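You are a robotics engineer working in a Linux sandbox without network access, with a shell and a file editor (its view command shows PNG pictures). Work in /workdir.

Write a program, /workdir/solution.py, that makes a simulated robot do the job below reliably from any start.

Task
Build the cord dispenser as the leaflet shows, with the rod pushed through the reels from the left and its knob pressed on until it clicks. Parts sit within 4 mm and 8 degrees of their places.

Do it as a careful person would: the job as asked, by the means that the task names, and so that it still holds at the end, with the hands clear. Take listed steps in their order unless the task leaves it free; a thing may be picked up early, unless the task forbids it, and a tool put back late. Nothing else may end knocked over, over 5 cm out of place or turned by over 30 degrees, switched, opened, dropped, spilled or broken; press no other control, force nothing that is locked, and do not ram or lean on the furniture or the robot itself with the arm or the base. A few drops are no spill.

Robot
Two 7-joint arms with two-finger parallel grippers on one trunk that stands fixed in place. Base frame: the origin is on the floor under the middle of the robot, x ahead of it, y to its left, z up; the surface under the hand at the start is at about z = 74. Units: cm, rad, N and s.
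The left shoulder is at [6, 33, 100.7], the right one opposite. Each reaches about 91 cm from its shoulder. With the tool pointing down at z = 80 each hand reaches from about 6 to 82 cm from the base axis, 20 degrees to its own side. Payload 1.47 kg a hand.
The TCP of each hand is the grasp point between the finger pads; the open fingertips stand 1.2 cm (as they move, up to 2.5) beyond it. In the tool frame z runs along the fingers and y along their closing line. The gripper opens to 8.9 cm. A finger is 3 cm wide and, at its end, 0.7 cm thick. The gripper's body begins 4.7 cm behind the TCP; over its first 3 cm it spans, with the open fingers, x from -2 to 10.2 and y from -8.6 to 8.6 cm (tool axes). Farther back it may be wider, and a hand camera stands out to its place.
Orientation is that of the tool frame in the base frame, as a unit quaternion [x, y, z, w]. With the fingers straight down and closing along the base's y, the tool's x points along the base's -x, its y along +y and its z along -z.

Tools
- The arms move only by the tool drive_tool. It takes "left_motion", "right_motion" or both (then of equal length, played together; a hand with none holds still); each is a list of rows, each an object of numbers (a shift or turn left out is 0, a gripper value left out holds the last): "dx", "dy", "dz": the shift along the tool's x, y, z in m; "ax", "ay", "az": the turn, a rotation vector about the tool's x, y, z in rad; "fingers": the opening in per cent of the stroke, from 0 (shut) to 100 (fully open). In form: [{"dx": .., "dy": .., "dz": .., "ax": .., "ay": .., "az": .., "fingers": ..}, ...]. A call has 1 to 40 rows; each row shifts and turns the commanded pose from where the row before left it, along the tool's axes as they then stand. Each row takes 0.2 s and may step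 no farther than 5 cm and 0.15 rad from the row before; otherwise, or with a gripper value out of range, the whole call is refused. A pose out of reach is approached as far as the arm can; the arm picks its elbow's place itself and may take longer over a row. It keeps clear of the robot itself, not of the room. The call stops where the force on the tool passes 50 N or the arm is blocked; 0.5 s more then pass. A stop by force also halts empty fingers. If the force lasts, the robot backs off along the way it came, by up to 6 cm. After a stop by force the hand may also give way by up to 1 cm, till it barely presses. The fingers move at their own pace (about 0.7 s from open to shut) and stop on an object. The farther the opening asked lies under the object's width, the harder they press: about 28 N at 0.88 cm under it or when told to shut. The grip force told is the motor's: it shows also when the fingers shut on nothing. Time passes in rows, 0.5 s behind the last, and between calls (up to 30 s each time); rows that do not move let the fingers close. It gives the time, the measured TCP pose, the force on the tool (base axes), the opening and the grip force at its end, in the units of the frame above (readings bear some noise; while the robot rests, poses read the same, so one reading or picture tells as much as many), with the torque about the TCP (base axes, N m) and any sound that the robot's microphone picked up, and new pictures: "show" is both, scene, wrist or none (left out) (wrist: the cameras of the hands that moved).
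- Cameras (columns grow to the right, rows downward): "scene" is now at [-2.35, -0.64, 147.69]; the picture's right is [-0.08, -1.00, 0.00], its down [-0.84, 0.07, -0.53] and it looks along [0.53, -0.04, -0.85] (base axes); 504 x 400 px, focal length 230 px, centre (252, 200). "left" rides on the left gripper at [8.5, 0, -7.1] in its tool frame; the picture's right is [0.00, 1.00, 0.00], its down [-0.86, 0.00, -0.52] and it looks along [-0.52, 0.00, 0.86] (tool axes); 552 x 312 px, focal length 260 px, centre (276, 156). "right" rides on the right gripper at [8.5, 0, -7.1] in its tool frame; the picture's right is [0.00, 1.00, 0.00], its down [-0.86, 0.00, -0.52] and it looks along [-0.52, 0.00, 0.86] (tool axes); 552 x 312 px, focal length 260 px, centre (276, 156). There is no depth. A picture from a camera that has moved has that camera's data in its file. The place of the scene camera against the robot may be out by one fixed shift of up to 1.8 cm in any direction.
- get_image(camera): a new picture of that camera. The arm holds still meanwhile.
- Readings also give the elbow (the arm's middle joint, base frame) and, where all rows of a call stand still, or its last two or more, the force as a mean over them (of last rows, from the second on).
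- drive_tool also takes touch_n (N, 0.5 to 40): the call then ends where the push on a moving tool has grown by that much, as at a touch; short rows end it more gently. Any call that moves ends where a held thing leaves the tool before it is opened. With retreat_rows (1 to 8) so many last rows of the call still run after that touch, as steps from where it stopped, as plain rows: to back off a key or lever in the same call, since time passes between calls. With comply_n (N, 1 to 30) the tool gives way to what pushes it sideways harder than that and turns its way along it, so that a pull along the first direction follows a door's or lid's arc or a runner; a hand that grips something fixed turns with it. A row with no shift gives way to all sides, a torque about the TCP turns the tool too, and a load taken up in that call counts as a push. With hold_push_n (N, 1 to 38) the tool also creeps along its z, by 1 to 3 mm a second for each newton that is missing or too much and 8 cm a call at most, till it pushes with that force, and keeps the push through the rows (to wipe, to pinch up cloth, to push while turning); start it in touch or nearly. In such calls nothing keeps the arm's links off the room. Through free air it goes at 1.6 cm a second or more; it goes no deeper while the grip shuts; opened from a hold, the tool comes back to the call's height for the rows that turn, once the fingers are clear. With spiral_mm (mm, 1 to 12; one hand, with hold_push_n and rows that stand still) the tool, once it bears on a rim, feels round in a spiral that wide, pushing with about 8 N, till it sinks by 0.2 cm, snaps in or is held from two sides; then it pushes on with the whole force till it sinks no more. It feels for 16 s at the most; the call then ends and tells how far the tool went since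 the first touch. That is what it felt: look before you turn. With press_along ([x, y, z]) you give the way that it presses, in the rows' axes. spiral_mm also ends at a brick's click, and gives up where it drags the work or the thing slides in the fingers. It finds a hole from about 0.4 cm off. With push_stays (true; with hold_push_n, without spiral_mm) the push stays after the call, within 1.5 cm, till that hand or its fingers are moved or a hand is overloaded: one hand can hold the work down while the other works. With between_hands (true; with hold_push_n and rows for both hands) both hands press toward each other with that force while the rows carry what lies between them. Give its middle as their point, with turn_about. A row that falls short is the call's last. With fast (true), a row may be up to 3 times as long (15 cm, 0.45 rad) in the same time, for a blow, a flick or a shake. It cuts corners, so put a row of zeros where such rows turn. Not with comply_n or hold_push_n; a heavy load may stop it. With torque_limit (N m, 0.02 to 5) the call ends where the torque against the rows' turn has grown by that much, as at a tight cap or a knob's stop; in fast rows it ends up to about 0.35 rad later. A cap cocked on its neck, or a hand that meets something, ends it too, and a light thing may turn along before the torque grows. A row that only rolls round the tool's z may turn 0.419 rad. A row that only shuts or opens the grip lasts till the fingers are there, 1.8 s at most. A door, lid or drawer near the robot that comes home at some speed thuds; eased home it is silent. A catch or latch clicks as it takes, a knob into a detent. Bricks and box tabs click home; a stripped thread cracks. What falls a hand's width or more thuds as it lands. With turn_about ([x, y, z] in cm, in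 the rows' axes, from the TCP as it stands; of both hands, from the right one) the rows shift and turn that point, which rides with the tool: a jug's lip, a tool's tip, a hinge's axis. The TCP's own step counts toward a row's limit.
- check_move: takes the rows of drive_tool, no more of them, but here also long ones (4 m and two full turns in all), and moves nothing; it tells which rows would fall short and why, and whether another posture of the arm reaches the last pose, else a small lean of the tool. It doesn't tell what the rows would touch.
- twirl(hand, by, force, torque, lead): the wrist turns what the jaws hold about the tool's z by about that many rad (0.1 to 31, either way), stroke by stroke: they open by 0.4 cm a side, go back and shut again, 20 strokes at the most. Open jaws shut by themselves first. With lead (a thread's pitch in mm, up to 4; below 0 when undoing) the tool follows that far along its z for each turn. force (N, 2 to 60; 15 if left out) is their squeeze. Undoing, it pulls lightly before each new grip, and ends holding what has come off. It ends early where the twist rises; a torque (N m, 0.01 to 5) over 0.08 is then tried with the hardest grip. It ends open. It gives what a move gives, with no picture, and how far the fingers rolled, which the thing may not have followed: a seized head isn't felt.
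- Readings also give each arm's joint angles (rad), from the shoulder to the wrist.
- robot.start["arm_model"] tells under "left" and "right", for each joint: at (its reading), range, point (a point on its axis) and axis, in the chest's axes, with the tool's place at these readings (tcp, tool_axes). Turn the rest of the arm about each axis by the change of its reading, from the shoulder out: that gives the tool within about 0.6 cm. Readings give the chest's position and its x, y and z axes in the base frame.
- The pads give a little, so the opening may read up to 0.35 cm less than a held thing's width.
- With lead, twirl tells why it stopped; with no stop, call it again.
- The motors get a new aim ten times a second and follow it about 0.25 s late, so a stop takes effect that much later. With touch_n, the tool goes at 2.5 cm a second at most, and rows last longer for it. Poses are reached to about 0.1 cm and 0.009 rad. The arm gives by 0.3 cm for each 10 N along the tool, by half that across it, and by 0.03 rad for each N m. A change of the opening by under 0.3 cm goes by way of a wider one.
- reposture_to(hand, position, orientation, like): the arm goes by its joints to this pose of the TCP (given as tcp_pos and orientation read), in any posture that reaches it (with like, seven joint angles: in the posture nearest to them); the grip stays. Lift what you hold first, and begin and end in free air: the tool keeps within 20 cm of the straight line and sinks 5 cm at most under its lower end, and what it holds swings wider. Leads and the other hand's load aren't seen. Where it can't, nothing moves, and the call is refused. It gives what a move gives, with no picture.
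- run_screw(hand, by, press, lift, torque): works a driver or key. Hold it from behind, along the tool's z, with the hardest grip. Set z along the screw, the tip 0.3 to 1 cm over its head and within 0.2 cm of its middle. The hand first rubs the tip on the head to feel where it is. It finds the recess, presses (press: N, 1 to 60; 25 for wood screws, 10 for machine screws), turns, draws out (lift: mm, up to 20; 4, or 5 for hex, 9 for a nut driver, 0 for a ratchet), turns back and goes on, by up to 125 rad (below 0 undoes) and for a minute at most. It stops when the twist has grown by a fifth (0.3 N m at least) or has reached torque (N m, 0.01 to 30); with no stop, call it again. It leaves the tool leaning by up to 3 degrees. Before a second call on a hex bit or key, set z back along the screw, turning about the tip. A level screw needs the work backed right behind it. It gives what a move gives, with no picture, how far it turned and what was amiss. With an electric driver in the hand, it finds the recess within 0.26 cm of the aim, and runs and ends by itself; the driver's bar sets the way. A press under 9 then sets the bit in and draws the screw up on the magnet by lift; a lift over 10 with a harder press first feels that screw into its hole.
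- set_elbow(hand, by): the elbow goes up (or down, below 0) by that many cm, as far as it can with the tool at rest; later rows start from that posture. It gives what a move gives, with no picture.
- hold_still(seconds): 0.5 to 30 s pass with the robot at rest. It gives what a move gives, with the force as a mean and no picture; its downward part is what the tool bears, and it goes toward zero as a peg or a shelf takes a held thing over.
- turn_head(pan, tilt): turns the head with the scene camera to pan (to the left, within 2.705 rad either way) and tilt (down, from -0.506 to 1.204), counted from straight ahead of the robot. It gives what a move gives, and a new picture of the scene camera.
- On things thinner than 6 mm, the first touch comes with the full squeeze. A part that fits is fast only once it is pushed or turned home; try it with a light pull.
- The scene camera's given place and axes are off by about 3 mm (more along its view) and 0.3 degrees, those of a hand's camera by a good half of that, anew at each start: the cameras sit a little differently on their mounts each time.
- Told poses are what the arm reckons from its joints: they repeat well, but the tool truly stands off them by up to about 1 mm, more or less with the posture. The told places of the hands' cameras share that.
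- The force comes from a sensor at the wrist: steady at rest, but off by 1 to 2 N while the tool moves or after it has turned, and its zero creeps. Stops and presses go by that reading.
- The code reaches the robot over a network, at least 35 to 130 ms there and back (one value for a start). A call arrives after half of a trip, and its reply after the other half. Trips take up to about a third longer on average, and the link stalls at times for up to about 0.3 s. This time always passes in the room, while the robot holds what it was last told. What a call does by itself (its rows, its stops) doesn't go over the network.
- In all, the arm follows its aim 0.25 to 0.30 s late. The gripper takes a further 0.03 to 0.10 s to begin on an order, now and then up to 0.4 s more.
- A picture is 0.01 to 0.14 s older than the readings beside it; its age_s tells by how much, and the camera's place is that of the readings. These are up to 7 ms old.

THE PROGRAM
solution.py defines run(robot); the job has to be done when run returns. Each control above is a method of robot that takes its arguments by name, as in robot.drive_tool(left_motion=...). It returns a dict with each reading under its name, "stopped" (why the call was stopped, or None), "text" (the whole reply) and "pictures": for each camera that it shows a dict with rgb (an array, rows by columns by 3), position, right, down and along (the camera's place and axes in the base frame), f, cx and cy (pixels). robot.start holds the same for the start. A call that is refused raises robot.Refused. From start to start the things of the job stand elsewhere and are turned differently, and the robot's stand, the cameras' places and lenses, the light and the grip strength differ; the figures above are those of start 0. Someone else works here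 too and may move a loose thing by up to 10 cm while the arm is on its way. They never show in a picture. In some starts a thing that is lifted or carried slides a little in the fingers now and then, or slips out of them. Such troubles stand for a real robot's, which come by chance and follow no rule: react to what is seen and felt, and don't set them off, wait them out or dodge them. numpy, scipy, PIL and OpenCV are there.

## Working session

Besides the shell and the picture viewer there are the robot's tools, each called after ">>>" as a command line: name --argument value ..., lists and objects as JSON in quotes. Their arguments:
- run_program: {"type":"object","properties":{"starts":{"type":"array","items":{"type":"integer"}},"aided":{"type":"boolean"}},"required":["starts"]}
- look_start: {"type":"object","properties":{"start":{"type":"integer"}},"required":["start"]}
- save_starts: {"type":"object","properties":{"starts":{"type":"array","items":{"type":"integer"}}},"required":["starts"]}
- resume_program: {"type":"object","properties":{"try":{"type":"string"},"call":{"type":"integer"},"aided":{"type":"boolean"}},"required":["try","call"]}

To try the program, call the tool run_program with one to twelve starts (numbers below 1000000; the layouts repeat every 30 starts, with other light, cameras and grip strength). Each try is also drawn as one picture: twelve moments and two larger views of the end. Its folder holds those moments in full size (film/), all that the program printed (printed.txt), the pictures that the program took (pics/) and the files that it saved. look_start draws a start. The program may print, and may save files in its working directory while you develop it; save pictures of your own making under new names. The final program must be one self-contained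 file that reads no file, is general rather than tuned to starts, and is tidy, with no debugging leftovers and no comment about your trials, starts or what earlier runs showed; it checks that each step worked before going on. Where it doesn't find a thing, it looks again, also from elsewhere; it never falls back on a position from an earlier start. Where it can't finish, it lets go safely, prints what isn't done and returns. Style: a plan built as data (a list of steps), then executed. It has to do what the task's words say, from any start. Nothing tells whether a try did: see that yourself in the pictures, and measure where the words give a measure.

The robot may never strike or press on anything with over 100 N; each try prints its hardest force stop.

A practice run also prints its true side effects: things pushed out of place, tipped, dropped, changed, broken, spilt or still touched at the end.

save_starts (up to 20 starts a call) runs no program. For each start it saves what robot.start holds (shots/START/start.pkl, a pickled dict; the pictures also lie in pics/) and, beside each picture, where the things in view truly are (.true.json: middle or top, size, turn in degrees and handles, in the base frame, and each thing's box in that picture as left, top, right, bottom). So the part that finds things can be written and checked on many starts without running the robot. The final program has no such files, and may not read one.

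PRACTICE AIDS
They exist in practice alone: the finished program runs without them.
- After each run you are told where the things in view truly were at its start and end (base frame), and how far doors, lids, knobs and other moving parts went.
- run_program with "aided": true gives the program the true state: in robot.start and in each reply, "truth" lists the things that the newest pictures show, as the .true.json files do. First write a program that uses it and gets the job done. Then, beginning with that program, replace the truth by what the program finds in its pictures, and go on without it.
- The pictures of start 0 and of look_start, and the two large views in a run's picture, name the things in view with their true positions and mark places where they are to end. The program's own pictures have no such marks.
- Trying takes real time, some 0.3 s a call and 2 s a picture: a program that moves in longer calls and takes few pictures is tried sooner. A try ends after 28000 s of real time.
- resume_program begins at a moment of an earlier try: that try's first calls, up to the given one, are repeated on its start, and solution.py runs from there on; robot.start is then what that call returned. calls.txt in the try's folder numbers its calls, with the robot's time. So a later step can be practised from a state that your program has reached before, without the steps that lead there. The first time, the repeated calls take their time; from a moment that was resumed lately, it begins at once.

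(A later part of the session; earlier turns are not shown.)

```bash
cd /workdir; cat dev/src/1_geometry* dev/src/2_shapes*
```

```text
"""Builds the cord dispenser: base, dividers, reels, rod, knob and comb, in the leaflet's order.

Lengths are in cm and angles in rad. A pose is a 4 x 4 matrix. Parts are found by fitting their
shapes to the pictures of the hand cameras, which are first calibrated on their own fingers.
"""
import collections
import contextlib
import functools
import itertools

import cv2
import numpy as np
from scipy.spatial import ConvexHull
from scipy.spatial.transform import Rotation

PI = np.pi
TABLE = 74.0
TABLE_AREA = ((15.0, 95.0), (-60.0, 52.0))
X, Y, Z = np.eye(3)


class Trouble(Exception):
    """A step did not work out and has to be tried again."""


def first(pair):
    return pair[0]


# ---------------------------------------------------------------- poses

def unit(v):
    return np.asarray(v, float) / np.linalg.norm(v)


def pose(position=(0, 0, 0), axes=np.eye(3)):
    out = np.eye(4)
    out[:3, :3], out[:3, 3] = axes, position
    return out


def shift(x=0.0, y=0.0, z=0.0):
    return pose((x, y, z))


def turn(axis, by=1.0):
    return pose(axes=cv2.Rodrigues(np.asarray(axis, float) * by)[0])


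def inverse(a):
    return pose(-a[:3, :3].T @ a[:3, 3], a[:3, :3].T)


def apply(a, points):
    return np.asarray(points, float) @ a[:3, :3].T + a[:3, 3]


def turn_between(a, b):
    """The rotation vector, in the axes of a, that takes a to b."""
    return Rotation.from_matrix(a[:3, :3].T @ b[:3, :3]).as_rotvec()


def angle(a, b):
    return float(np.linalg.norm(turn_between(a, b)))


def gap(a, b):
    return float(np.linalg.norm(a[:3, 3] - b[:3, 3]))


def alike(a, b, distance, swing):
    return gap(a, b) < distance and angle(a, b) < swing


def heading(a):
    return float(np.arctan2(a[1, 0], a[0, 0]))


def wrap(yaw):
    return (yaw + PI) % (2 * PI) - PI


def blend(a, b, share):
    between = a @ turn(turn_between(a, b), share)
    return pose(a[:3, 3] + share * (b[:3, 3] - a[:3, 3]), between[:3, :3])


def frame(origin, z, x_hint):
    """The pose at origin with the given z axis and its x axis nearest to x_hint."""
    z = unit(z)
    y = unit(np.cross(z, x_hint))
    return pose(origin, np.column_stack([np.cross(y, z), y, z]))


DOWN = turn(Y, PI)


# ---------------------------------------------------------------- shapes

class Block:
    """A convex solid."""

    def __init__(self, corners):
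        self.corners = np.asarray(corners, float)
        planes = ConvexHull(self.corners).equations
        self.planes = planes[np.unique(planes.round(4) + 0.0, axis=0, return_index=True)[1]]
        self.middle = self.corners.mean(0)
        self.radius = np.linalg.norm(self.corners - self.middle, axis=1).max()

    def distance(self, points):
        return (points @ self.planes[:, :3].T + self.planes[:, 3]).max(1)

    def outside(self, points):
        """How far all the points lie beyond one face."""
        return (points @ self.planes[:, :3].T + self.planes[:, 3]).min(0).max()

    def edges(self):
        on = np.abs(self.corners @ self.planes[:, :3].T + self.planes[:, 3]) < 1e-3
        return [(self.corners[i], self.corners[j]) for i, j in itertools.combinations(range(len(on)), 2)
                if (on[i] & on[j]).sum() >= 2]

    def hides(self, points, eye, skin):
        start = points @ self.planes[:, :3].T + self.planes[:, 3] + skin
        rate = (eye - points) @ self.planes[:, :3].T + 1e-12
        enter = np.where(rate < 0, -start / rate, 0).max(1)
        leave = np.where(rate > 0, -start / rate, 1).min(1)
        return np.maximum(enter, 0) < np.minimum(leave, 1)


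def box(xs, ys, zs):
    return Block(list(itertools.product(xs, ys, zs)))


def both(half, middle=0.0):
    return middle - half, middle + half


def line(a, b, spacing=0.35):
    """Rows of point and tangent along a straight edge."""
    a, b = np.asarray(a, float), np.asarray(b, float)
    count = max(2, int(np.linalg.norm(b - a) / spacing))
    share = (np.arange(count)[:, None] + 0.5) / count
    return np.hstack([a + share * (b - a), np.tile(unit(b - a), (count, 1))])


def ring(radius, z, count=0, place=np.eye(4)):
    """Rows of point and tangent along a circle round the z axis of place."""
    count = count or max(14, int(radius * 20))
    t = np.arange(count) * 2 * PI / count
    c, s, zero = np.cos(t), np.sin(t), np.zeros(count)
    return np.hstack([apply(place, np.c_[radius * c, radius * s, zero + z]), np.c_[-s, c, zero] @ place[:3, :3].T])


class Shape:
    """Blocks with sharp edges, cones (z0, r0, z1, r1) round the z axis, and further visible edges.

    paint holds the convex pieces that bear its colour, stances its poses on the table (the usual one first)
    and period the turn about its z after which it looks the same (0 if it is round).
    """

    def __init__(self, colour, blocks=(), cones=(), marks=(), paint=None, stances=(np.eye(4),), period=0.0):
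        self.colour, self.cones, self.stances, self.period = colour, cones, stances, period
        edges = list(marks)
        for block in blocks:
            rows = np.vstack([line(a, b) for a, b in block.edges()])
            for other in blocks:
                if other is not block:
                    rows = rows[other.distance(rows[:, :3]) > 0.01]
            edges.append(rows)
        self.edges = np.vstack(edges)
        self.blocks = list(blocks) + [Block(np.vstack([ring(r0, z0, 16), ring(r1, z1, 16)])[:, :3])
                                      for z0, r0, z1, r1 in cones]
        self.corners = np.vstack([block.corners for block in self.blocks])
        self.middle = (self.corners.min(0) + self.corners.max(0)) / 2
        self.radius = np.linalg.norm(self.corners - self.middle, axis=1).max()
        self.paint = paint or [block.corners for block in self.blocks]
        self.painted = ConvexHull(np.vstack(self.paint)).area / 4
        self.paint_middle = np.vstack(self.paint).mean(0)

    def settled(self, place):
        """The pose at the height at which the shape rests on the table, if it is turned as in one of its stances."""
        for stance in self.stances:
            if abs(stance[2, 2] - place[2, 2]) < 0.05 and abs(TABLE + stance[2, 3] - place[2, 3]) < 0.35:
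                return shift(z=TABLE + stance[2, 3] - place[2, 3]) @ place
        return place

    def outline(self, eye):
        """All edges, with the cones' contours as seen from eye."""
        rows = [self.edges]
        away = max(np.hypot(eye[0], eye[1]), 1e-6)
        toward = np.array([eye[0], eye[1], 0]) / away
        for z0, r0, z1, r1 in self.cones:
            cos = (r0 + (r1 - r0) * (eye[2] - z0) / (z1 - z0)) / away
            if abs(cos) < 1:
                for side in (1, -1):
                    out = cos * toward + side * np.sqrt(1 - cos * cos) * np.cross(Z, toward)
                    rows.append(line(z0 * Z + r0 * out, z1 * Z + r1 * out, 0.25))
        return np.vstack(rows)


# The base's x points to its right, y to its back and z up from the table.
AXLE_Y, AXLE_Z = 1.15, 4.9
BEVEL_Z, FLOOR_Z, WALL_X, WALL_Z, RAIL_Y, RAIL_Z = 1.4, 1.6, 7.0, 6.2, 3.7, 3.3
SLOT_X, BAY_X, PIN_X, PIN_Y = 2.15, 4.27, 6.4, -4.25
REEL_R, REEL_W, REEL_Z = 2.8, 3.0, 4.6
ROD_LENGTH, KNOB_R, KNOB_LENGTH = 15.6, 1.1, 2.2
ALONG_AXLE = shift(0, AXLE_Y, AXLE_Z) @ turn(Y, PI / 2)
UPRIGHT = np.eye(4)


def base_shape():
    blocks, marks = [box(both(8.5), both(5.65), (0.15, BEVEL_Z))], []
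    for s in (1, -1):
        blocks.append(box((6 * s, WALL_X * s), both(RAIL_Y, AXLE_Y), (BEVEL_Z, WALL_Z)))
        blocks.append(box(both(6), (AXLE_Y + 2.9 * s, AXLE_Y + RAIL_Y * s), (BEVEL_Z, RAIL_Z)))
        for span in ((-6, -SLOT_X - 0.44), both(SLOT_X - 0.44), (SLOT_X + 0.44, 6)):
            blocks.append(Block([(x, AXLE_Y + y * s, z) for x in span
                                 for y, z in ((0.97, 1.48), (2.9, 1.48), (2.9, RAIL_Z))]))
        marks += [ring(0.54, 6 * s, place=ALONG_AXLE), ring(0.68, WALL_X * s, place=ALONG_AXLE)]
    return Shape("wood", blocks, marks=marks, period=2 * PI)


def divider_shape():
    spans = (((-2.85, -0.8), 3.7), ((-0.8, 0.8), 2.3), ((0.8, 2.85), 3.7))
    return Shape("teal", [box(both(0.4), ys, (0, top)) for ys, top in spans],
                 stances=[UPRIGHT, shift(z=0.4) @ turn(Y, PI / 2)], period=PI)


def comb_shape():
    teeth = [box((a * s, b * s), both(0.8), (2, 3)) for a, b in ((0.3, 3.95), (4.55, 5.5)) for s in (1, -1)]
    holes = [ring(0.34, z, place=shift(PIN_X * s)) for s in (1, -1) for z in (0, 2)]
    return Shape("teal", [box(both(7.4), both(0.8), (0, 2))] + teeth, marks=holes,
                 stances=[UPRIGHT, shift(z=0.8) @ turn(X, PI / 2)], period=PI)


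def reel_shape(colour):
    half, inner = REEL_W / 2, REEL_W / 2 - 0.23
    faces = [ring(r, z) for r in (REEL_R, 2.4, 1.1, 0.76) for z in both(half)]
    faces += [ring(r, z) for r in (REEL_R, 2.6) for z in both(inner)]
    cones = [(-half, REEL_R, -inner, REEL_R), (-inner, 2.6, inner, 2.6), (inner, REEL_R, half, REEL_R)]
    paint = [np.vstack([ring(2.5, z, 16) for z in both(half - 0.1)])[:, :3]]
    return Shape(colour, cones=cones, marks=faces, paint=paint, stances=[shift(z=half)])


def knob_shape(cones, marks, stances):
    """The knob and the rod's head have their open face at z = 0 and their closed end below it."""
    own = [(-KNOB_LENGTH, 0.82, -1.85, KNOB_R), (-1.85, KNOB_R, 0, KNOB_R)]
    rims = [ring(0.82, -KNOB_LENGTH), ring(KNOB_R, -1.85), ring(KNOB_R, 0)]
    return Shape("brown", cones=own + cones, marks=rims + marks, paint=[np.vstack(rims)[:, :3]], stances=stances)


def leaflet_print():
    """Points on the leaflet's leaning sheet, and for each whether a strongly coloured drawing covers it."""
    drawings = (((-19, -11), (16.5, 21)), ((-7.5, -2.5), (17.5, 22.5)), ((2, 7.5), (19.2, 22.5)),
                ((-14.7, -12.6), (4.8, 7)), ((-12.6, -10.4), (11.4, 13.4)), ((-7.2, -1), (4.9, 7.3)),
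                ((1.3, 9.2), (4.3, 9.2)), ((11, 19.5), (3.6, 9.2)))
    grid = list(itertools.product(np.arange(-22, 23, 1.7), np.arange(0.5, 24, 1.7)))
    drawn = [any(a < u < b and c < v < d for (a, b), (c, d) in drawings) for u, v in grid]
    return apply(shift(0, -9.15, 0.68) @ turn(X, 1.05), [(u, v, 0) for u, v in grid]), np.array(drawn)


def leaflet_shape():
    section = ((-10.3, 0), (-10.3, 1), (4.8, 27.5), (6.5, 27.5), (10, 0))
    return Shape("print", [Block([(x, y, z) for x in both(22) for y, z in section])], period=2 * PI)


SHAPES = {
    "base": base_shape(),
    "red reel": reel_shape("red"),
    "yellow reel": reel_shape("yellow"),
    "blue reel": reel_shape("blue"),
    "yellow case": Shape("yellow", [box(both(3.8), both(2.3), (0, 1.7))], period=PI),
    "green case": Shape("green", [box(both(3.8), both(2.3), (0, 1.7))], period=PI),
    "comb": comb_shape(),
    "rest": Shape("brown", [box(both(7.5), both(5.5), (0, 0.8))], period=2 * PI),
    "first divider": divider_shape(),
    "second divider": divider_shape(),
    "rod": knob_shape([(0, 0.49, ROD_LENGTH - 0.7, 0.49), (ROD_LENGTH - 0.7, 0.49, ROD_LENGTH, 0.18)],
                      [ring(0.18, ROD_LENGTH, 8)], [shift(z=KNOB_R) @ turn(Y, PI / 2 + 0.04)]),
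    "knob": knob_shape([], [ring(0.52, 0)], [DOWN, shift(z=KNOB_R) @ turn(Y, PI / 2)]),
    "leaflet": leaflet_shape(),
}
ROD_HEAD = knob_shape([], [], [])
ON_REST = {"first divider": shift(3.5, -2.27, 0.8), "second divider": shift(-3.5, -2.27, 0.8),
           "rod": shift(-7.9, 3.7, 2.7) @ turn(Y, PI / 2)}
```

```bash
cd /workdir; cat dev/src/3_vision*
```

```text
# ---------------------------------------------------------------- pictures

CAMERA_MOUNT = pose((8.5, 0, -7.056), Rotation.from_rotvec((-0.4258, -0.4258, 1.5277)).as_matrix())

# Hue range in degrees and the saturation from which a pixel counts half.
COLOURS = {"wood": (22, 38, 0.28), "brown": (8, 34, 0.24), "red": (-18, 10, 0.36), "yellow": (38, 60, 0.45),
           "green": (105, 155, 0.28), "teal": (163, 203, 0.24), "blue": (208, 240, 0.28), "print": (-30, 330, 0.36),
           "dark brown": (10, 25, 0.24)}

ON_TABLE = np.array([3, 3, 0.05, 0.003, 0.003, 0.5])
LOOSE = np.array([1, 1, 1, 0.25, 0.25, 0.25])
IN_FINGERS = np.array([0.6, 0.03, 0.6, 0.012, 0.2, 0.012])
UNTURNED = np.array([0.6, 0.03, 0.6, 0.001, 0.001, 0.001])
ON_AXLE = np.array([0.5, 0.1, 0.05, 0.002, 0.002, 0.002])
AT_REST = np.array([0.03, 0.03, 0.03, 0.012, 0.012, 0.012])


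def fingertip(opening):
    """How far the fingertips stand beyond the TCP."""
    return float(np.interp(opening, (0, 1.8, 3.6, 5.3, 6.2, 7.1, 8, 8.9), (2.45, 2.5, 2.43, 2.24, 2.06, 1.83, 1.55, 1.2)))


@functools.cache
def finger_blocks(opening):
    tip, half, blocks = fingertip(opening), opening / 2, []
    for s in (1, -1):
        blocks.append(box(both(1.5), (half * s, (half + 0.75) * s), (tip - 5.2, tip)))
        blocks.append(box(both(0.9), (half * s + 0.1 * s, (half + 1.4) * s), (tip - 5.5, tip - 2.3)))
        blocks.append(Block([(x, y * s, z) for x in both(1.9) for y, z in (
            (half + 0.3, tip - 4.9), (half + 1.9, tip - 4.9), (half + 4.1, tip - 7), (half + 4.1, -10), (0.3, -10))]))
    return blocks


class View:
    """A picture with its camera's pose and the solids (pose, blocks) that stand in front of things."""

    def __init__(self, picture, camera, screens=()):
        self.rgb = np.asarray(picture["rgb"])
        self.camera, self.screens = camera, list(screens)
        self.focal, self.centre = picture["f"], np.array([picture["cx"], picture["cy"]]) - 0.5
        self.height, self.width = self.rgb.shape[:2]
        self.smooth = cv2.GaussianBlur(self.rgb.astype(np.float32), (0, 0), 0.6)
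        self.open = self.uncovered(self.screens)
        top, low = self.smooth.max(2), self.smooth.min(2)
        grey = self.smooth[(top - low < 0.35 * top) & (top > 45) & (top < 245) & self.open]
        if len(grey) < 500:
            grey = np.full((1, 3), 128.0)
        self.level = float(np.median(grey))
        tint = np.median(grey / grey.mean(1, keepdims=True), axis=0).astype(np.float32)
        self.hsv = cv2.cvtColor(self.smooth / tint, cv2.COLOR_RGB2HSV)
        self.masks = {}

    @property
    def eye(self):
        return self.camera[:3, 3]

    def project(self, points):
        local = (points - self.eye) @ self.camera[:3, :3]
        return local[:, :2] / np.maximum(local[:, 2:], 0.5) * self.focal + self.centre

    def ray(self, pixel):
        return unit(self.camera[:3, :3] @ np.r_[(pixel - self.centre) / self.focal, 1])

    def on_level(self, pixel, z):
        """Where the ray through a pixel meets the height z."""
        ray = self.ray(pixel)
        return self.eye + ray * (z - self.eye[2]) / min(ray[2], -0.02)

    def scale_at(self, point):
        """Pixels per cm."""
        return self.focal / np.linalg.norm(point - self.eye)

    def within(self, pixels, margin=2):
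        return ((pixels >= margin) & (pixels < np.array([self.width, self.height]) - 1 - margin)).all(1)

    def shows(self, shape, place):
        """The share of a shape that lies in the picture and clear of the hands."""
        points = apply(place, shape.edges[:, :3])
        pixels = self.project(points)
        columns, rows = pixels[self.within(pixels) & ((points - self.eye) @ self.camera[:3, 2] > 2)].astype(int).T
        return self.open[rows, columns].sum() / len(points)

    def draw(self, place, corner_sets, scale=1.0):
        canvas = np.zeros((int(self.height * scale), int(self.width * scale)), np.uint8)
        for corners in corner_sets:
            points = apply(place, corners)
            if ((points - self.eye) @ self.camera[:3, 2]).max() > 1:
                pixels = ((self.project(points) + 0.5) * scale - 0.5) * 8
                cv2.fillConvexPoly(canvas, cv2.convexHull(np.round(pixels).astype(np.int32)), 1, shift=3)
        return canvas

    def uncovered(self, solids):
        covered = np.zeros((self.height, self.width), np.uint8)
        for place, blocks in solids:
            covered |= self.draw(place, [block.corners for block in blocks])
        return cv2.dilate(covered, np.ones((3, 3), np.uint8)) == 0

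    def mask(self, colour):
        """How much each pixel is of this colour, from 0 to 1. A bright pixel may be pale from glare."""
        if colour not in self.masks:
            low, high, strength = COLOURS[colour]
            hue, saturation, value = np.moveaxis(self.hsv, 2, 0)
            hue, shade = (hue + 30) % 360 - 30, np.clip(0.5 * (55 - value), 0, 15)
            saturation = saturation * np.maximum(1, value / self.level)
            self.masks[colour] = (np.clip((np.minimum(hue - low, high - hue) + shade) / 4 + 0.5, 0, 1)
                                  * np.clip((saturation - strength) / 0.16 + 0.5, 0, 1)
                                  * np.clip((value - 8) / 10, 0, 1)).astype(np.float32)
        return self.masks[colour]

    def edge_offsets(self, pixels, normals, reach):
        """Along each normal: the offset of the likeliest edge within reach, and its strength."""
        steps = np.arange(-reach - 1, reach + 1.01, 0.5)
        profile = 0
        for aside in (-1, 0, 1):
            at = pixels + aside * normals[:, ::-1] * (1, -1)
            grid = (at[:, None] + steps[None, :, None] * normals[:, None]).astype(np.float32)
            profile = profile + cv2.remap(self.smooth, grid[..., 0], grid[..., 1], cv2.INTER_LINEAR,
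                                          borderMode=cv2.BORDER_REPLICATE) / 3
        slope = np.linalg.norm(profile[:, 2:] - profile[:, :-2], axis=2) * 110 / self.level
        steps = steps[1:-1]
        peak = (slope[:, 1:-1] >= slope[:, :-2]) & (slope[:, 1:-1] >= slope[:, 2:])
        best = (peak * np.sqrt(slope[:, 1:-1]) * np.exp(-0.5 * (steps[1:-1] / reach) ** 2)).argmax(1) + 1
        rows = np.arange(len(slope))
        a, b, c = (slope[rows, best + k] for k in (-1, 0, 1))
        offsets = steps[best] + 0.5 * np.clip(0.5 * (a - c) / np.minimum(a - 2 * b + c, -1e-6), -1, 1)
        return offsets, peak[rows, best - 1] * np.clip((b - 2.5) / 9, 0, 1)


def hidden(points, eye, solids, skin):
    out = np.zeros(len(points), bool)
    for place, blocks in solids:
        back = inverse(place)
        local, local_eye = apply(back, points), apply(back, eye)
        for block in blocks:
            out |= block.hides(local, local_eye, skin)
    return out


def visible_edges(shape, place, view, others):
    """Rows of point and tangent, in the shape's frame, of the edges that the view shows."""
    rows = shape.outline(apply(inverse(place), view.eye))
    points = apply(place, rows[:, :3])
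    keep = view.within(view.project(points)) & ((points - view.eye) @ view.camera[:3, 2] > 2)
    rows, points = rows[keep], points[keep]
    return rows[~(hidden(points, view.eye, [(place, shape.blocks)], 0.05)
                  | hidden(points, view.eye, list(others) + view.screens, -0.03))]


def edge_matches(rows, place, view, reach):
    """For each edge point: the matching pixel, the normal there, the misfit and the strength of the edge."""
    points = apply(place, rows[:, :3])
    pixels = view.project(points)
    along = view.project(points + 0.01 * rows[:, 3:] @ place[:3, :3].T) - pixels
    normals = along[:, ::-1] * (-1, 1) / (np.linalg.norm(along, axis=1, keepdims=True) + 1e-12)
    nearness = max(1.0, 17 / np.linalg.norm(points.mean(0) - view.eye))
    offsets, strength = view.edge_offsets(pixels, normals, reach * nearness)
    return pixels + offsets[:, None] * normals, normals, offsets / nearness, strength


def refine(shape, place, views, spread, axes=np.eye(3), others=(), reaches=(5, 3, 2, 1.5), anchor=None):
    """Moves the shape onto the views' edges. spread tells how far it may shift and turn along axes from anchor."""
    anchor = place if anchor is None else anchor
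    for reach in reaches:
        matches = []
        for view in views:
            rows = visible_edges(shape, place, view, others)
            if len(rows) > 5:
                matches.append((view, rows[:, :3]) + edge_matches(rows, place, view, reach))
        for _ in range(3):
            middle = apply(place, shape.middle)
            drift = np.r_[(middle - apply(anchor, shape.middle)) @ axes,
                          anchor[:3, :3] @ turn_between(anchor, place) @ axes]
            normal, gradient = np.diag(spread ** -2.0), drift / spread ** 2
            if not shape.period:
                normal[3:, 3:] += 1e6 * np.outer(place[:3, 2] @ axes, place[:3, 2] @ axes)
            for view, local, targets, normals, _, strength in matches:
                points = apply(place, local)
                seen = (points - view.eye) @ view.camera[:3, :3]
                residual = ((view.project(points) - targets) * normals).sum(1)
                push = np.c_[normals, -(normals * seen[:, :2]).sum(1) / seen[:, 2]] * view.focal / seen[:, 2:]
                push = push @ view.camera[:3, :3].T
                jacobian = np.hstack([push @ axes, np.cross(points - middle, push) @ axes])
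                weight = strength / (1 + (residual / max(0.5, reach / 3)) ** 2) * min(1, 60 / len(points)) / 0.3
                normal = normal + jacobian.T @ (jacobian * weight[:, None])
                gradient = gradient + jacobian.T @ (weight * residual)
            step = -np.linalg.solve(normal, gradient)
            place = pose(middle + axes @ step[:3]) @ turn(axes @ step[3:]) @ pose(-middle) @ place
    return place


def agreement(shape, place, view, others=(), trust=0.0):
    """From 0 to 1: how well edges and colour in the view bear the shape out. None if too little of it shows.

    trust is the least that the colour counts for.
    """
    rows = visible_edges(shape, place, view, others)
    if len(rows) < 0.12 * len(shape.edges):
        return None
    _, _, offsets, strength = edge_matches(rows, place, view, 3)
    edges = np.mean(strength / (1 + offsets ** 4))
    probes = apply(place, np.vstack([shape.middle, 0.8 * shape.edges[::4, :3] + 0.2 * shape.middle]))
    in_front = [(p, [b for b in blocks if hidden(probes, view.eye, [(p, [b])], 0.05).any()]) for p, blocks in others]
    area = (view.draw(place, shape.paint) > 0) & view.open & view.uncovered(in_front)
    if area.sum() < 25:
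        return None
    return float(edges * np.clip(view.mask(shape.colour)[area].mean() / 0.55, trust, 1))


class Patches:
    """The patches of a colour in a view that none of the given solids explains."""

    def __init__(self, view, colour, solids, scale):
        free = view.open & view.uncovered(solids)
        mask = view.mask(colour) * free
        self.view, self.scale = view, scale
        self.evidence = cv2.resize(np.where(free, mask, 0.3).astype(np.float32), None, fx=scale, fy=scale,
                                   interpolation=cv2.INTER_AREA)
        _, _, stats, centres = cv2.connectedComponentsWithStats((mask > 0.5).astype(np.uint8))
        self.areas, self.centres = stats[1:, cv2.CC_STAT_AREA], centres[1:]

    def sized_like(self, shape):
        """The middles of the patches over the table, those nearest to the shape's size first."""
        found = []
        for area, centre in zip(self.areas, self.centres):
            spot = self.view.on_level(centre, TABLE + 1.5)
            share = area / self.view.scale_at(spot) ** 2 / shape.painted
            if 0.1 < share < 12 and all(a < v < b for v, (a, b) in zip(spot, TABLE_AREA)):
                found.append((abs(np.log(share)), centre))
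        return [centre for _, centre in sorted(found, key=first)]

    def vote(self, shape, place, reach):
        """Slides the shape's outline by up to reach cm: the best score and the pixel of the paint's middle there."""
        middle = apply(place, shape.paint_middle)
        pixel, inside = self.view.project(middle[None])[0], self.view.draw(place, shape.paint, self.scale)
        if inside.sum() < 6:
            return -1.0, pixel
        x, y, w, h = cv2.boundingRect(inside)
        rim, reach = max(2, int(0.12 * np.sqrt(inside.sum()))), int(reach * self.view.scale_at(middle) * self.scale) + 1
        inside = np.pad(inside[y:y + h, x:x + w], rim)
        band = cv2.dilate(inside, np.ones((2 * rim + 1,) * 2, np.uint8)) - inside
        template = (inside / inside.sum() - 0.6 * band / band.sum()).astype(np.float32)
        pad = reach + rim
        window = cv2.copyMakeBorder(self.evidence, *[pad] * 4, cv2.BORDER_CONSTANT)[y:y + h + 2 * pad, x:x + w + 2 * pad]
        _, score, _, best = cv2.minMaxLoc(cv2.matchTemplate(window, template, cv2.TM_CCORR))
        return score, pixel + (np.array(best) - reach) / self.scale


def centred(shape, attitude, point):
    """The pose with this attitude that has the middle of the shape's paint at the point."""
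    return pose(point - apply(attitude, shape.paint_middle)) @ attitude


def distinct(shape, scored, keep):
    """The best poses, of which no two are alike."""
    chosen = []
    for _, place in sorted(scored, key=first, reverse=True):
        if len(chosen) == keep:
            break
        swings = [angle(place, p) if shape.period else np.linalg.norm(place[:3, 2] - p[:3, 2]) for p in chosen]
        if all(gap(place, p) > 2 or swing > 0.45 for p, swing in zip(chosen, swings)):
            chosen.append(place)
    return chosen


def standing_poses(shape, view, others):
    """Rough poses of a shape in its usual stance on the table."""
    patches, stance = Patches(view, shape.colour, others, 0.5 if shape.radius > 5 else 1.0), shape.stances[0]
    height, found = TABLE + apply(stance, shape.paint_middle)[2], []
    for centre, yaw in itertools.product(patches.sized_like(shape)[:5], np.arange(0, shape.period or 0.1, PI / 18)):
        place = centred(shape, turn(Z, yaw) @ stance, view.on_level(centre, height))
        score, pixel = patches.vote(shape, place, min(0.6 * shape.radius, 5))
        if score > 0.15:
            found.append((score, centred(shape, place, view.on_level(pixel, height))))
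    return distinct(shape, found, 4)


def crossing(views, pixels):
    """The point nearest to the rays through one pixel of each view, and how far they miss it."""
    across = [np.eye(3) - np.outer(ray, ray) for ray in map(View.ray, views, pixels)]
    point = np.linalg.solve(sum(across) + 1e-9 * np.eye(3), sum(a @ view.eye for a, view in zip(across, views)))
    return point, np.linalg.norm(across[0] @ (point - views[0].eye))


@functools.cache
def attitudes(shape):
    """Turns of a shape that cover all its looks."""
    count = 110 if shape.period else int(17 * max(3, shape.radius) ** 2)
    turns = []
    for k in range(count):
        tipped = turn(Z, k * PI * (3 - np.sqrt(5))) @ turn(Y, np.arccos(1 - (2 * k + 1) / count))
        turns += [tipped @ turn(Z, roll) for roll in np.arange(0, shape.period or 0.1, PI / 9)]
    return turns


def tumbled_poses(shape, views, lookalikes):
    """Rough poses of a shape in any attitude, from the patches of its colour that two views share."""
    colour = "dark brown" if shape.colour == "brown" else shape.colour
    patches = [Patches(view, colour, lookalikes, 0.5 if shape.radius > 3 and shape.painted > 8 else 1.0) for view in views]

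    def by_colour(place, reach):
        scores, pixels = zip(*[patch.vote(shape, place, reach) for patch in patches])
        point, miss = crossing(views, pixels)
        return np.mean(scores) - 0.2 * miss, centred(shape, place, point)

    def by_edges(score, place):
        for view in views:
            _, _, offsets, strength = edge_matches(shape.outline(apply(inverse(place), view.eye))[::2], place, view, 4)
            score += 0.5 * np.mean(strength / (1 + (offsets / 3) ** 2))
        return score, place

    def wriggled(place):
        best = by_edges(*by_colour(place, 0.4))
        for step, axis in itertools.product((0.16, -0.16, 0.07, -0.07), (X, Y, Z)):
            tried = centred(shape, turn(axis, step) @ best[1], apply(best[1], shape.paint_middle))
            best = max(best, by_edges(*by_colour(tried, 0.4)), key=first)
        return best

    points, found = [], []
    for pixels in sorted_pairs(*[patch.sized_like(shape)[:6] for patch in patches]):
        point, miss = crossing(views, pixels)
        if (miss < 0.5 + 0.1 * shape.radius and TABLE - 1 < point[2] < TABLE + 11
                and all(np.linalg.norm(point - other) > 2 for other in points)):
            points.append(point)
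    for point in points[:3]:
        places = [centred(shape, attitude, point) for attitude in attitudes(shape)]
        votes = [by_colour(place, 0.3 * np.sqrt(shape.painted)) for place in places
                 if -1.5 < apply(place, shape.corners)[:, 2].min() - TABLE and apply(place, shape.middle)[2] < TABLE + 11]
        least = max(0.1, 0.7 * max(map(first, votes), default=0))
        found += [by_edges(*vote) for vote in votes if vote[0] > least]
    return distinct(shape, [wriggled(place) for place in distinct(shape, found, 16)], 12)


def sorted_pairs(some, others):
    """All pairs from two lists, those from their beginnings first."""
    return [(a, b) for _, a, b in sorted(((i + j, a, b) for i, a in enumerate(some) for j, b in enumerate(others)), key=first)]


def find_leaflet(views, others):
    """The pose, facing the robot, at which the leaflet's drawings best explain the leftover colour, or None."""
    points, drawn = leaflet_print()
    masks = [cv2.GaussianBlur(view.mask("print"), (0, 0), 1.5) * view.uncovered(others) for view in views]

    def best_of(xs, ys, yaws):
        spots, found = np.array([(x, y, TABLE) for x in xs for y in ys]), []
        for yaw in yaws:
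            placed, votes = (spots[:, None] + apply(turn(Z, yaw), points)).reshape(-1, 3), 0
            for view, mask in zip(views, masks):
                pixels = view.project(placed).astype(np.float32).reshape(len(spots), -1, 2)
                seen, coloured = (cv2.remap(np.float32(image), pixels, None, cv2.INTER_NEAREST)
                                  for image in (view.open, mask * view.open))
                votes = votes + np.where(drawn, coloured - 0.2 * seen, -0.4 * coloured).sum(1)
            found.append((votes.max(), *spots[votes.argmax(), :2], yaw))
        return max(found)

    _, x, y, yaw = best_of(np.arange(56, 100, 2), np.arange(-26, 28, 2), np.arange(-0.4, 0.41, 0.1) - PI / 2)
    nearby = np.linspace(-1, 1, 7)
    votes, x, y, yaw = best_of(x + 1.5 * nearby, y + 1.5 * nearby, yaw + 0.08 * nearby)
    return shift(x, y, TABLE) @ turn(Z, yaw) if votes > 7 else None


def finger_edges(opening):
    """The edges that the fingers show against the background."""
    half, tip, rows = opening / 2, fingertip(opening) - 0.15, []
    for s in (1, -1):
        rows += [line((1.5, (half + 0.25) * s, tip), (1.5, (half + 0.68) * s, tip), 0.09),
                 line((1.5, (half + 0.765) * s, tip - 0.15), (1.5, (half + 0.765) * s, tip - 2), 0.13),
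                 line((1.1, half * s, tip), (-1.2, half * s, tip), 0.16),
                 line((-1.443, half * s, tip - 0.3), (-1.443, half * s, tip - 2.8), 0.17),
                 line((0.8, (half + 1.386) * s, tip - 2.6), (0.8, (half + 1.386) * s, tip - 4.4), 0.15)]
    return np.vstack(rows)


def camera_on_fingers(pictures, opening):
    """The camera's true pose in the tool frame, from pictures of the open fingers, and how well they fit."""
    fingers = Shape(None, cones=[(-9, 0.1, -8.9, 0.1)], marks=[finger_edges(opening)], period=PI)
    fingers.middle = CAMERA_MOUNT[:3, 3]
    views = [View(picture, CAMERA_MOUNT) for picture in pictures]
    place = refine(fingers, UPRIGHT, views, np.array([0.4, 0.4, 0.4, 0.003, 0.003, 0.003]),
                   reaches=(12, 9, 6, 4, 3, 2, 1.5))
    fits = [edge_matches(fingers.edges, place, view, 3)[2:] for view in views]
    return inverse(place) @ CAMERA_MOUNT, float(np.mean([s / (1 + o ** 4) for o, s in fits]))
```

```bash
cd /workdir; cat dev/src/4_arms* dev/src/5_world* dev/src/6_grips*
```

```text
# ---------------------------------------------------------------- arms

STROKE = 8.88
HAND_BLOCKS = [box((2, 10.3), both(4.6), (-11, -4.7)), box(both(3.9), both(5.5), (-16, -9)),
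               box(both(5), both(5), (-32, -16))]


@functools.cache
def hand_blocks(opening):
    return finger_blocks(opening) + HAND_BLOCKS


class Arm:
    """One arm: its joints, its latest readings, the pose that it aims at and its camera's mount."""

    def __init__(self, name, start):
        model = start["arm_model"][name]
        chest = pose(start["chest position"], Rotation.from_matrix(np.transpose(start["chest axes"])).as_matrix())
        self.name, self.side = name, 1 if name == "left" else -1
        self.zero, self.limits = np.array(model["at"]), np.array(model["range"])
        self.points = apply(chest, model["point"])
        self.axes = np.array([unit(axis) for axis in model["axis"]]) @ chest[:3, :3].T
        self.home = chest @ pose(model["tcp"], Rotation.from_matrix(np.transpose(model["tool_axes"])).as_matrix())
        self.mount = CAMERA_MOUNT
        self.read(start)
        self.aim = self.tool

    def read(self, reply):
        self.tool = pose(reply[self.name + "_tcp_pos"], Rotation.from_quat(reply[self.name + "_orientation"]).as_matrix())
        self.opening = reply[self.name + "_opening"]
        self.force = np.array(reply[self.name + "_force"])
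        self.joints = np.array(reply[self.name + "_joint angles"])

    def chain(self, joints):
        """The tool's pose, and each joint's point and axis."""
        link, points, axes = np.eye(4), [], []
        for point, axis, change in zip(self.points, self.axes, joints - self.zero):
            points.append(apply(link, point))
            axes.append(link[:3, :3] @ axis)
            spin = cv2.Rodrigues(axis * change)[0]
            link = link @ pose(point - spin @ point, spin)
        return link @ self.home, np.array(points), np.array(axes)

    def solve_from(self, goal, joints):
        for step in range(45):
            tool, points, axes = self.chain(joints)
            error = np.r_[(goal[:3, 3] - tool[:3, 3]) / 30, tool[:3, :3] @ turn_between(tool, goal)]
            jacobian = np.vstack([np.cross(axes, tool[:3, 3] - points).T / 30, axes.T])
            solver = jacobian.T @ np.linalg.inv(jacobian @ jacobian.T + 1e-3 * np.eye(6))
            upright = -0.4 * joints[2] * np.eye(7)[2] * (step < 35)
            change = solver @ error + upright - solver @ jacobian @ upright
            if np.abs(change).max() < 2e-3:
                break
            joints = np.clip(joints + change * min(1, 0.5 / np.abs(change).max()),
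                             self.limits[:, 0] + 0.1, self.limits[:, 1] - 0.1)
        return joints if np.linalg.norm(error) < 0.01 else None

    def solve(self, goal):
        """Joint angles that reach the pose with the elbow up, or None."""
        reach = goal[:3, 3] - 27 * goal[:3, 2] - self.points[1]
        swing = np.arctan2(reach[1], reach[0])
        roll = wrap(heading(goal @ DOWN) - swing - PI)
        for last in (self.side * roll, 2, -2):
            joints = self.solve_from(goal, np.array([-self.side * swing, 0, 0, 2.2, 0, 1.0, last]))
            if joints is not None and abs(joints[2]) < 0.5:
                return joints
        return None


def path_through(start, waypoints, step, spin):
    path = [start]
    for goal in waypoints:
        last = path[-1]
        count = int(np.ceil(max(gap(last, goal) / step, angle(last, goal) / spin, 1e-3)))
        path += [blend(last, goal, (k + 1) / count) for k in range(count)]
    return path


def row_between(a, b, opening=None):
    values = np.r_[apply(inverse(a), b[:3, 3]) / 100, turn_between(a, b)]
    row = {key: float(value) for key, value in zip(("dx", "dy", "dz", "ax", "ay", "az"), values)}
    if opening is not None:
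        row["fingers"] = float(np.clip(100 * opening / STROKE, 0, 100))
    return row


class Body:
    """The robot's controls, with poses in place of rows."""

    def __init__(self, robot):
        self.robot, self.sounds = robot, []
        self.left, self.right = self.arms = Arm("left", robot.start), Arm("right", robot.start)

    def other(self, arm):
        return self.right if arm is self.left else self.left

    def call(self, control, **arguments):
        try:
            reply = getattr(self.robot, control)(**arguments)
        except self.robot.Refused as refusal:
            raise Trouble(f"the robot refused {control}: {refusal}")
        for arm in self.arms:
            arm.read(reply)
        self.sounds.append(str(reply.get("heard", "")))
        return reply

    def drive(self, arm, waypoints, step=4.0, opening=None, still=0, **options):
        """Moves the tool in straight lines through the waypoints and gives the last reply."""
        path = path_through(arm.aim, waypoints, step, 0.14)
        path += path[-1:] * still
        while True:
            part, path = path[:41], path[40:]
            rows = [row_between(a, b, opening) for a, b in zip(part, part[1:])]
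            reply = self.call("drive_tool", **{arm.name + "_motion": rows}, **options)
            arm.aim = arm.tool if reply["stopped"] else self.held_to_readings(arm, part[-1])
            if "left the tool" in (reply["stopped"] or ""):
                raise Trouble("a part slipped out of the fingers")
            if "passed its limit" in (reply["stopped"] or ""):
                raise Trouble(f"the {arm.name} hand ran into something")
            if reply["stopped"] or len(path) < 2:
                return reply

    @staticmethod
    def held_to_readings(arm, aim):
        """The tool comes to rest within half a millimetre of its aim, so a larger gap corrects the aim."""
        offset = np.clip(aim[:3, 3] - arm.tool[:3, 3], -0.06, 0.06)
        twist = np.clip(turn_between(arm.tool, aim), -0.006, 0.006)
        return pose(offset) @ arm.tool @ turn(twist)

    def move(self, arm, *waypoints, **options):
        """A move through free air, which has to arrive."""
        reply = self.drive(arm, waypoints, **options)
        if reply["stopped"] or not alike(arm.tool, waypoints[-1], 1, 0.06):
            raise Trouble(f"the {arm.name} hand did not get through ({reply['stopped'] or 'out of reach'})")
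        return reply

    def reposture(self, arm, goal, joints):
        self.call("reposture_to", hand=arm.name, position=goal[:3, 3].tolist(), like=joints.tolist(),
                  orientation=Rotation.from_matrix(goal[:3, :3]).as_quat().tolist())
        arm.aim = self.held_to_readings(arm, goal)

    def set_fingers(self, arm, opening):
        return self.drive(arm, [arm.aim], opening=opening, still=1)


# ---------------------------------------------------------------- what stands where

EXACT, SURE, PLAUSIBLE, GONE = 0.7, 0.58, 0.45, 0.3
WALL_GAP = 8.0
OVER_BASE = box(both(8), both(5.2), (FLOOR_Z, 12))


def separation(first, second):
    """A lower bound of the distance between two lists of solids (pose, blocks); below 0 where they overlap."""
    least = 5.0
    for (place_a, blocks_a), (place_b, blocks_b) in itertools.product(first, second):
        b_in_a, a_in_b = inverse(place_a) @ place_b, inverse(place_b) @ place_a
        middles = apply(b_in_a, [b.middle for b in blocks_b])
        radii = np.array([b.radius for b in blocks_b])
        for a in blocks_a:
            for k in np.flatnonzero(a.distance(middles) - radii < least):
                least = min(least, max(a.outside(apply(b_in_a, blocks_b[k].corners)),
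                                       blocks_b[k].outside(apply(a_in_b, a.corners))))
    return least


def corners_of(solids):
    return np.vstack([apply(place, block.corners) for place, blocks in solids for block in blocks])


def lowest(solids):
    return corners_of(solids)[:, 2].min()


def mean_of(scores):
    scores = [score for score in scores if score is not None]
    return float(np.mean(scores)) if scores else None


class World:
    """Each known thing with its holder (None for the table, another thing's name or an arm) and its pose there."""

    def __init__(self, body):
        self.body, self.things = body, {name: ("rest", local) for name, local in ON_REST.items()}
        self.wall, self.front = max(arm.tool[1, 3] for arm in body.arms) + 14, 40.0
        self.fallen, self.last_seen = set(), {}

    def holder(self, name):
        return self.things[name][0] if name in self.things else "unknown"

    def place(self, name):
        if name not in self.things:
            raise Trouble(f"the {name} is not where it was")
        holder, local = self.things[name]
        return local if holder is None else (holder.tool if isinstance(holder, Arm) else self.place(holder)) @ local

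    def put(self, name, place, holder=None):
        anchor = UPRIGHT if holder is None else holder.tool if isinstance(holder, Arm) else self.place(holder)
        self.things[name] = (holder, inverse(anchor) @ place)

    def set_down(self, name, place):
        """Notes a part that lies on the table, or on the base and then turned as near to its seat as its looks allow."""
        if name != "base" and self.known("base"):
            base = self.place("base")
            if separation([(place, SHAPES[name].blocks)], [(base, [OVER_BASE])]) < 0:
                seat = base @ PARTS[name].seat
                return self.put(name, min((place @ same for same in PARTS[name].likenesses), key=lambda p: angle(p, seat)), "base")
        return self.put(name, SHAPES[name].settled(place))

    def forget(self, name):
        """Drops a thing's place. If it did not stand on the table, it may now lie in any attitude."""
        if self.holder(name) is not None:
            self.fallen.add(name)
        self.last_seen[name] = self.place(name)
        del self.things[name]

    def load(self, holder):
        """What a thing or an arm carries, with the poses there."""
        return {name: local for name, (carrier, local) in self.things.items() if carrier == holder}

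    def known(self, name):
        holder = self.holder(name)
        return holder is None or isinstance(holder, Arm) or (holder != "unknown" and self.known(holder))

    def solids(self, without=()):
        return [(self.place(name), SHAPES[name].blocks) for name in self.things
                if self.known(name) and name not in without and self.holder(name) not in without]

    def view(self, arm, picture):
        other = self.body.other(arm)
        screens = [(arm.tool, finger_blocks(arm.opening)), (other.tool, hand_blocks(other.opening))]
        return View(picture, arm.tool @ arm.mount, screens)

    def room(self, solids, without=()):
        """How far these solids stay from the wall and from all other things."""
        return min(self.wall - corners_of(solids)[:, 1].max(), separation(solids, self.solids(without)))

    def fit(self, name, guess, views, spread=ON_TABLE, axes=np.eye(3), reaches=(5, 3, 2, 1.5)):
        """Fits a thing to the views from a guess: its score, None where it is out of sight, and its pose.

        Seen from the side, the gleam on the held rod's shaft outshines its outline, so that only its head counts.
        """
        held, load = isinstance(self.holder(name), Arm), self.load(name)
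        shape = ROD_HEAD if held and name == "rod" else SHAPES[name]
        near = [(p, blocks) for p, blocks in self.solids([name]) if gap(p, guess) < 30]
        carried = [(guess @ local, SHAPES[part].blocks) for part, local in load.items()]
        place = refine(shape, guess, views, spread, axes, near + carried, reaches)
        group = [(shape, place)] + [(SHAPES[part], place @ local) for part, local in load.items()]
        trust = 0.9 if held and name != "rod" else 0.0
        own, *others = [mean_of(agreement(s, p, view, near + [(q, t.blocks) for t, q in group if q is not p], trust)
                                for view in views) for s, p in group]
        support = mean_of(others)
        return (own if own is None or support is None else 0.6 * own + 0.4 * support), place

    def search(self, name, view):
        """The best pose of a thing that stands on the table in this view, near its known place if it has one."""
        shape, best = SHAPES[name], (0.0, None)
        for guess in standing_poses(shape, view, self.solids([name])):
            if not self.known(name) or gap(guess, self.place(name)) < 14:
                score, place = self.fit(name, guess, [view])
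                if (score or 0) > best[0] and view.shows(shape, place) > 0.6:
                    best = (score, place)
        return best

    def locate(self, name, views, hints):
        """The best pose of a thing in any attitude in two views, with its score; hints are poses worth trying."""
        shape, fits = SHAPES[name], [(0.0, None)]
        lookalikes = [(self.place(other), SHAPES[other].blocks) for other in self.things if self.known(other) and (
            name == "base" if other == "rest" else SHAPES[other].colour in (shape.colour, "print"))]
        for guess in hints + tumbled_poses(shape, views, lookalikes):
            score, place = self.fit(name, guess, views, LOOSE, reaches=(6, 4, 3, 2, 1.5))
            solid = [(place, shape.blocks)]
            height = lowest(solid) - TABLE
            floating = min(height, separation(solid, self.solids([name]))) if height > 0.4 else 0
            fits.append(((score or 0) - 0.3 * max(0, -height - 0.2, floating - 0.4), place))
        return max(fits, key=first)

    def nearby(self, name, view):
        """Fits a thing of the table at its known place, or a little off it."""
        old = SHAPES[name].settled(self.place(name))
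        best = self.fit(name, old, [view])
        if best[0] is not None and best[0] < EXACT:
            for x, y in itertools.product((-0.7, 0, 0.7), repeat=2):
                score, place = self.fit(name, shift(x, y) @ old, [view], reaches=(8, 5, 3, 2, 1.5))
                if (score or 0) > best[0] + 0.05:
                    best = (score, place)
        return best

    def follow(self, name, view, least=0.6):
        """Confirms a thing of the table at its place, or finds it elsewhere, or forgets it. True if it was seen."""
        score, place = None, None
        if self.known(name) and view.shows(SHAPES[name], self.place(name)) > least:
            score, place = self.nearby(name, view)
        if (score or 0) < SURE and (name == "base" or name not in self.fallen):
            found, elsewhere = self.search(name, view)
            if found > max(SURE, (score or 0) + 0.05):
                score, place = found, elsewhere
        if score is not None and score > PLAUSIBLE:
            self.put(name, place)
            return True
        if score is not None and score < GONE:
            self.forget(name)
        return False

    def observe(self, view):
        """Follows all that stands on the table and gives the names of what was seen."""
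        seen = [name for name in SHAPES if name != "leaflet" and self.holder(name) in (None, "unknown")
                and self.follow(name, view)]
        if "rest" in seen:
            corners = corners_of(self.solids(["leaflet", *self.fallen]))
            self.wall, self.front = max(self.wall, corners[:, 1].max() + WALL_GAP), min(self.front, corners[:, 0].min())
        return seen

    def open_spots(self, name, near, wanted):
        """Points of the table well away from its edges: first those with the wanted room round them, near a point."""
        spots = np.array([(x, y, TABLE + 0.7) for x in np.arange(self.front + 6, 70, 3)
                          for y in np.arange(-36, self.wall - 19, 3)])
        room = np.min([block.distance(apply(inverse(place), spots))
                       for place, blocks in self.solids([name]) for block in blocks], axis=0)
        cost = 0.15 * np.linalg.norm(spots[:, :2] - near[:2], axis=1) - np.minimum(room, wanted)
        return spots[cost.argsort(), :2]


# ---------------------------------------------------------------- grips and seats

Grip = collections.namedtuple("Grip", "tool width")
Part = collections.namedtuple("Part", "seat likenesses grips helps pinches")


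def grips(tips, approach, closing, width, senses=(1, -1)):
    """Tool poses in a part's frame, with the middle of the fingertips at tips."""
    z = unit(approach)
    origin = np.asarray(tips) - z * fingertip(width)
    return [Grip(pose(origin, np.column_stack([np.cross(s * closing, z), s * closing, z])), width) for s in senses]


HALF_TURNS = [UPRIGHT, turn(Z, PI)]
SPINS = [turn(Z, spin) for spin in np.arange(24) * PI / 12]
BY_HEAD = grips((0.9, 0, -2.1), X, Y, 2 * KNOB_R, [1])[0]


def pinches_across(z, width):
    return [((0, 0, z), spin[:3, 0], width) for spin in SPINS[:12]]


def divider_part(x):
    helps = [grip for s in (1, -1) for grip in grips((0.22 * s, 0, 1.85), s * X, Z, 3.7)]
    pinches = [((0, 0, 1.85), Y, 5.7)] + [((0, y, 1.85), axis, width) for y in (0, 1.6, -1.6)
                                          for axis, width in ((X, 0.8), (Z, 3.7))]
    return Part(shift(x, AXLE_Y, FLOOR_Z), HALF_TURNS, grips((0, 0, 2.2), -Z, Y, 5.7), helps, pinches)


def reel_part(x):
    helps = [grip for s in (1, -1) for grip in grips((0, 0, 1.25 * s), s * Z, X, 2 * REEL_R)]
    return Part(shift(x, AXLE_Y, REEL_Z) @ turn(Y, PI / 2), SPINS + [spin @ DOWN for spin in SPINS],
                grips((0.8, 0, 0), X, Y, 2 * REEL_R), helps, [((0, 0, 0), Z, REEL_W)] + pinches_across(0, 2 * REEL_R))


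# Each part's seat in the base, the turns that leave it alike, the grips that fit it, the grips with which
# the other hand can pass it on, and the pinches (middle, closing line, width) that can lift it from anywhere.
PARTS = {
    "base": Part(UPRIGHT, [UPRIGHT], grips((0, AXLE_Y, 1.9), -Z, Y, 2 * RAIL_Y), [], []),
    "first divider": divider_part(SLOT_X),
    "second divider": divider_part(-SLOT_X),
    "red reel": reel_part(-BAY_X),
    "yellow reel": reel_part(0),
    "blue reel": reel_part(BAY_X),
    "rod": Part(shift(-WALL_X) @ ALONG_AXLE, SPINS,
                grips((1, 0, 6), X + 0.27 * Z, Y, 1.0, [1]) + grips((0.62, 0, 6), X, Y, 1.0, [1]), [],
                [pinch for z in (3.5, 6, 8.5) for pinch in pinches_across(z, 1.0)]),
    "knob": Part(shift(WALL_X) @ ALONG_AXLE @ DOWN, SPINS,
                 grips((-0.8, 0, -1.05), Z - 0.47 * X, Y, 2 * KNOB_R, [1]) + grips((-0.9, 0, -2.1), -X, Y, 2 * KNOB_R, [-1]),
                 [], [((0, 0, -1.1), Z, KNOB_LENGTH)] + pinches_across(-1.0, 2 * KNOB_R)),
    "comb": Part(shift(0, PIN_Y, FLOOR_Z), HALF_TURNS, grips((0, 0, 1.8), -Z, Y, 1.6),
                 [grip for s in (1, -1) for x in (4.2, -4.2) for grip in grips((x, 0.6 * s, 1.5), s * Y, Z, 3.0)],
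                 [((x, 0, 1.5), axis, width) for x in (0, 2.2, -2.2, 4.2, -4.2) for axis, width in ((Y, 1.6), (Z, 3.0))]),
}
```

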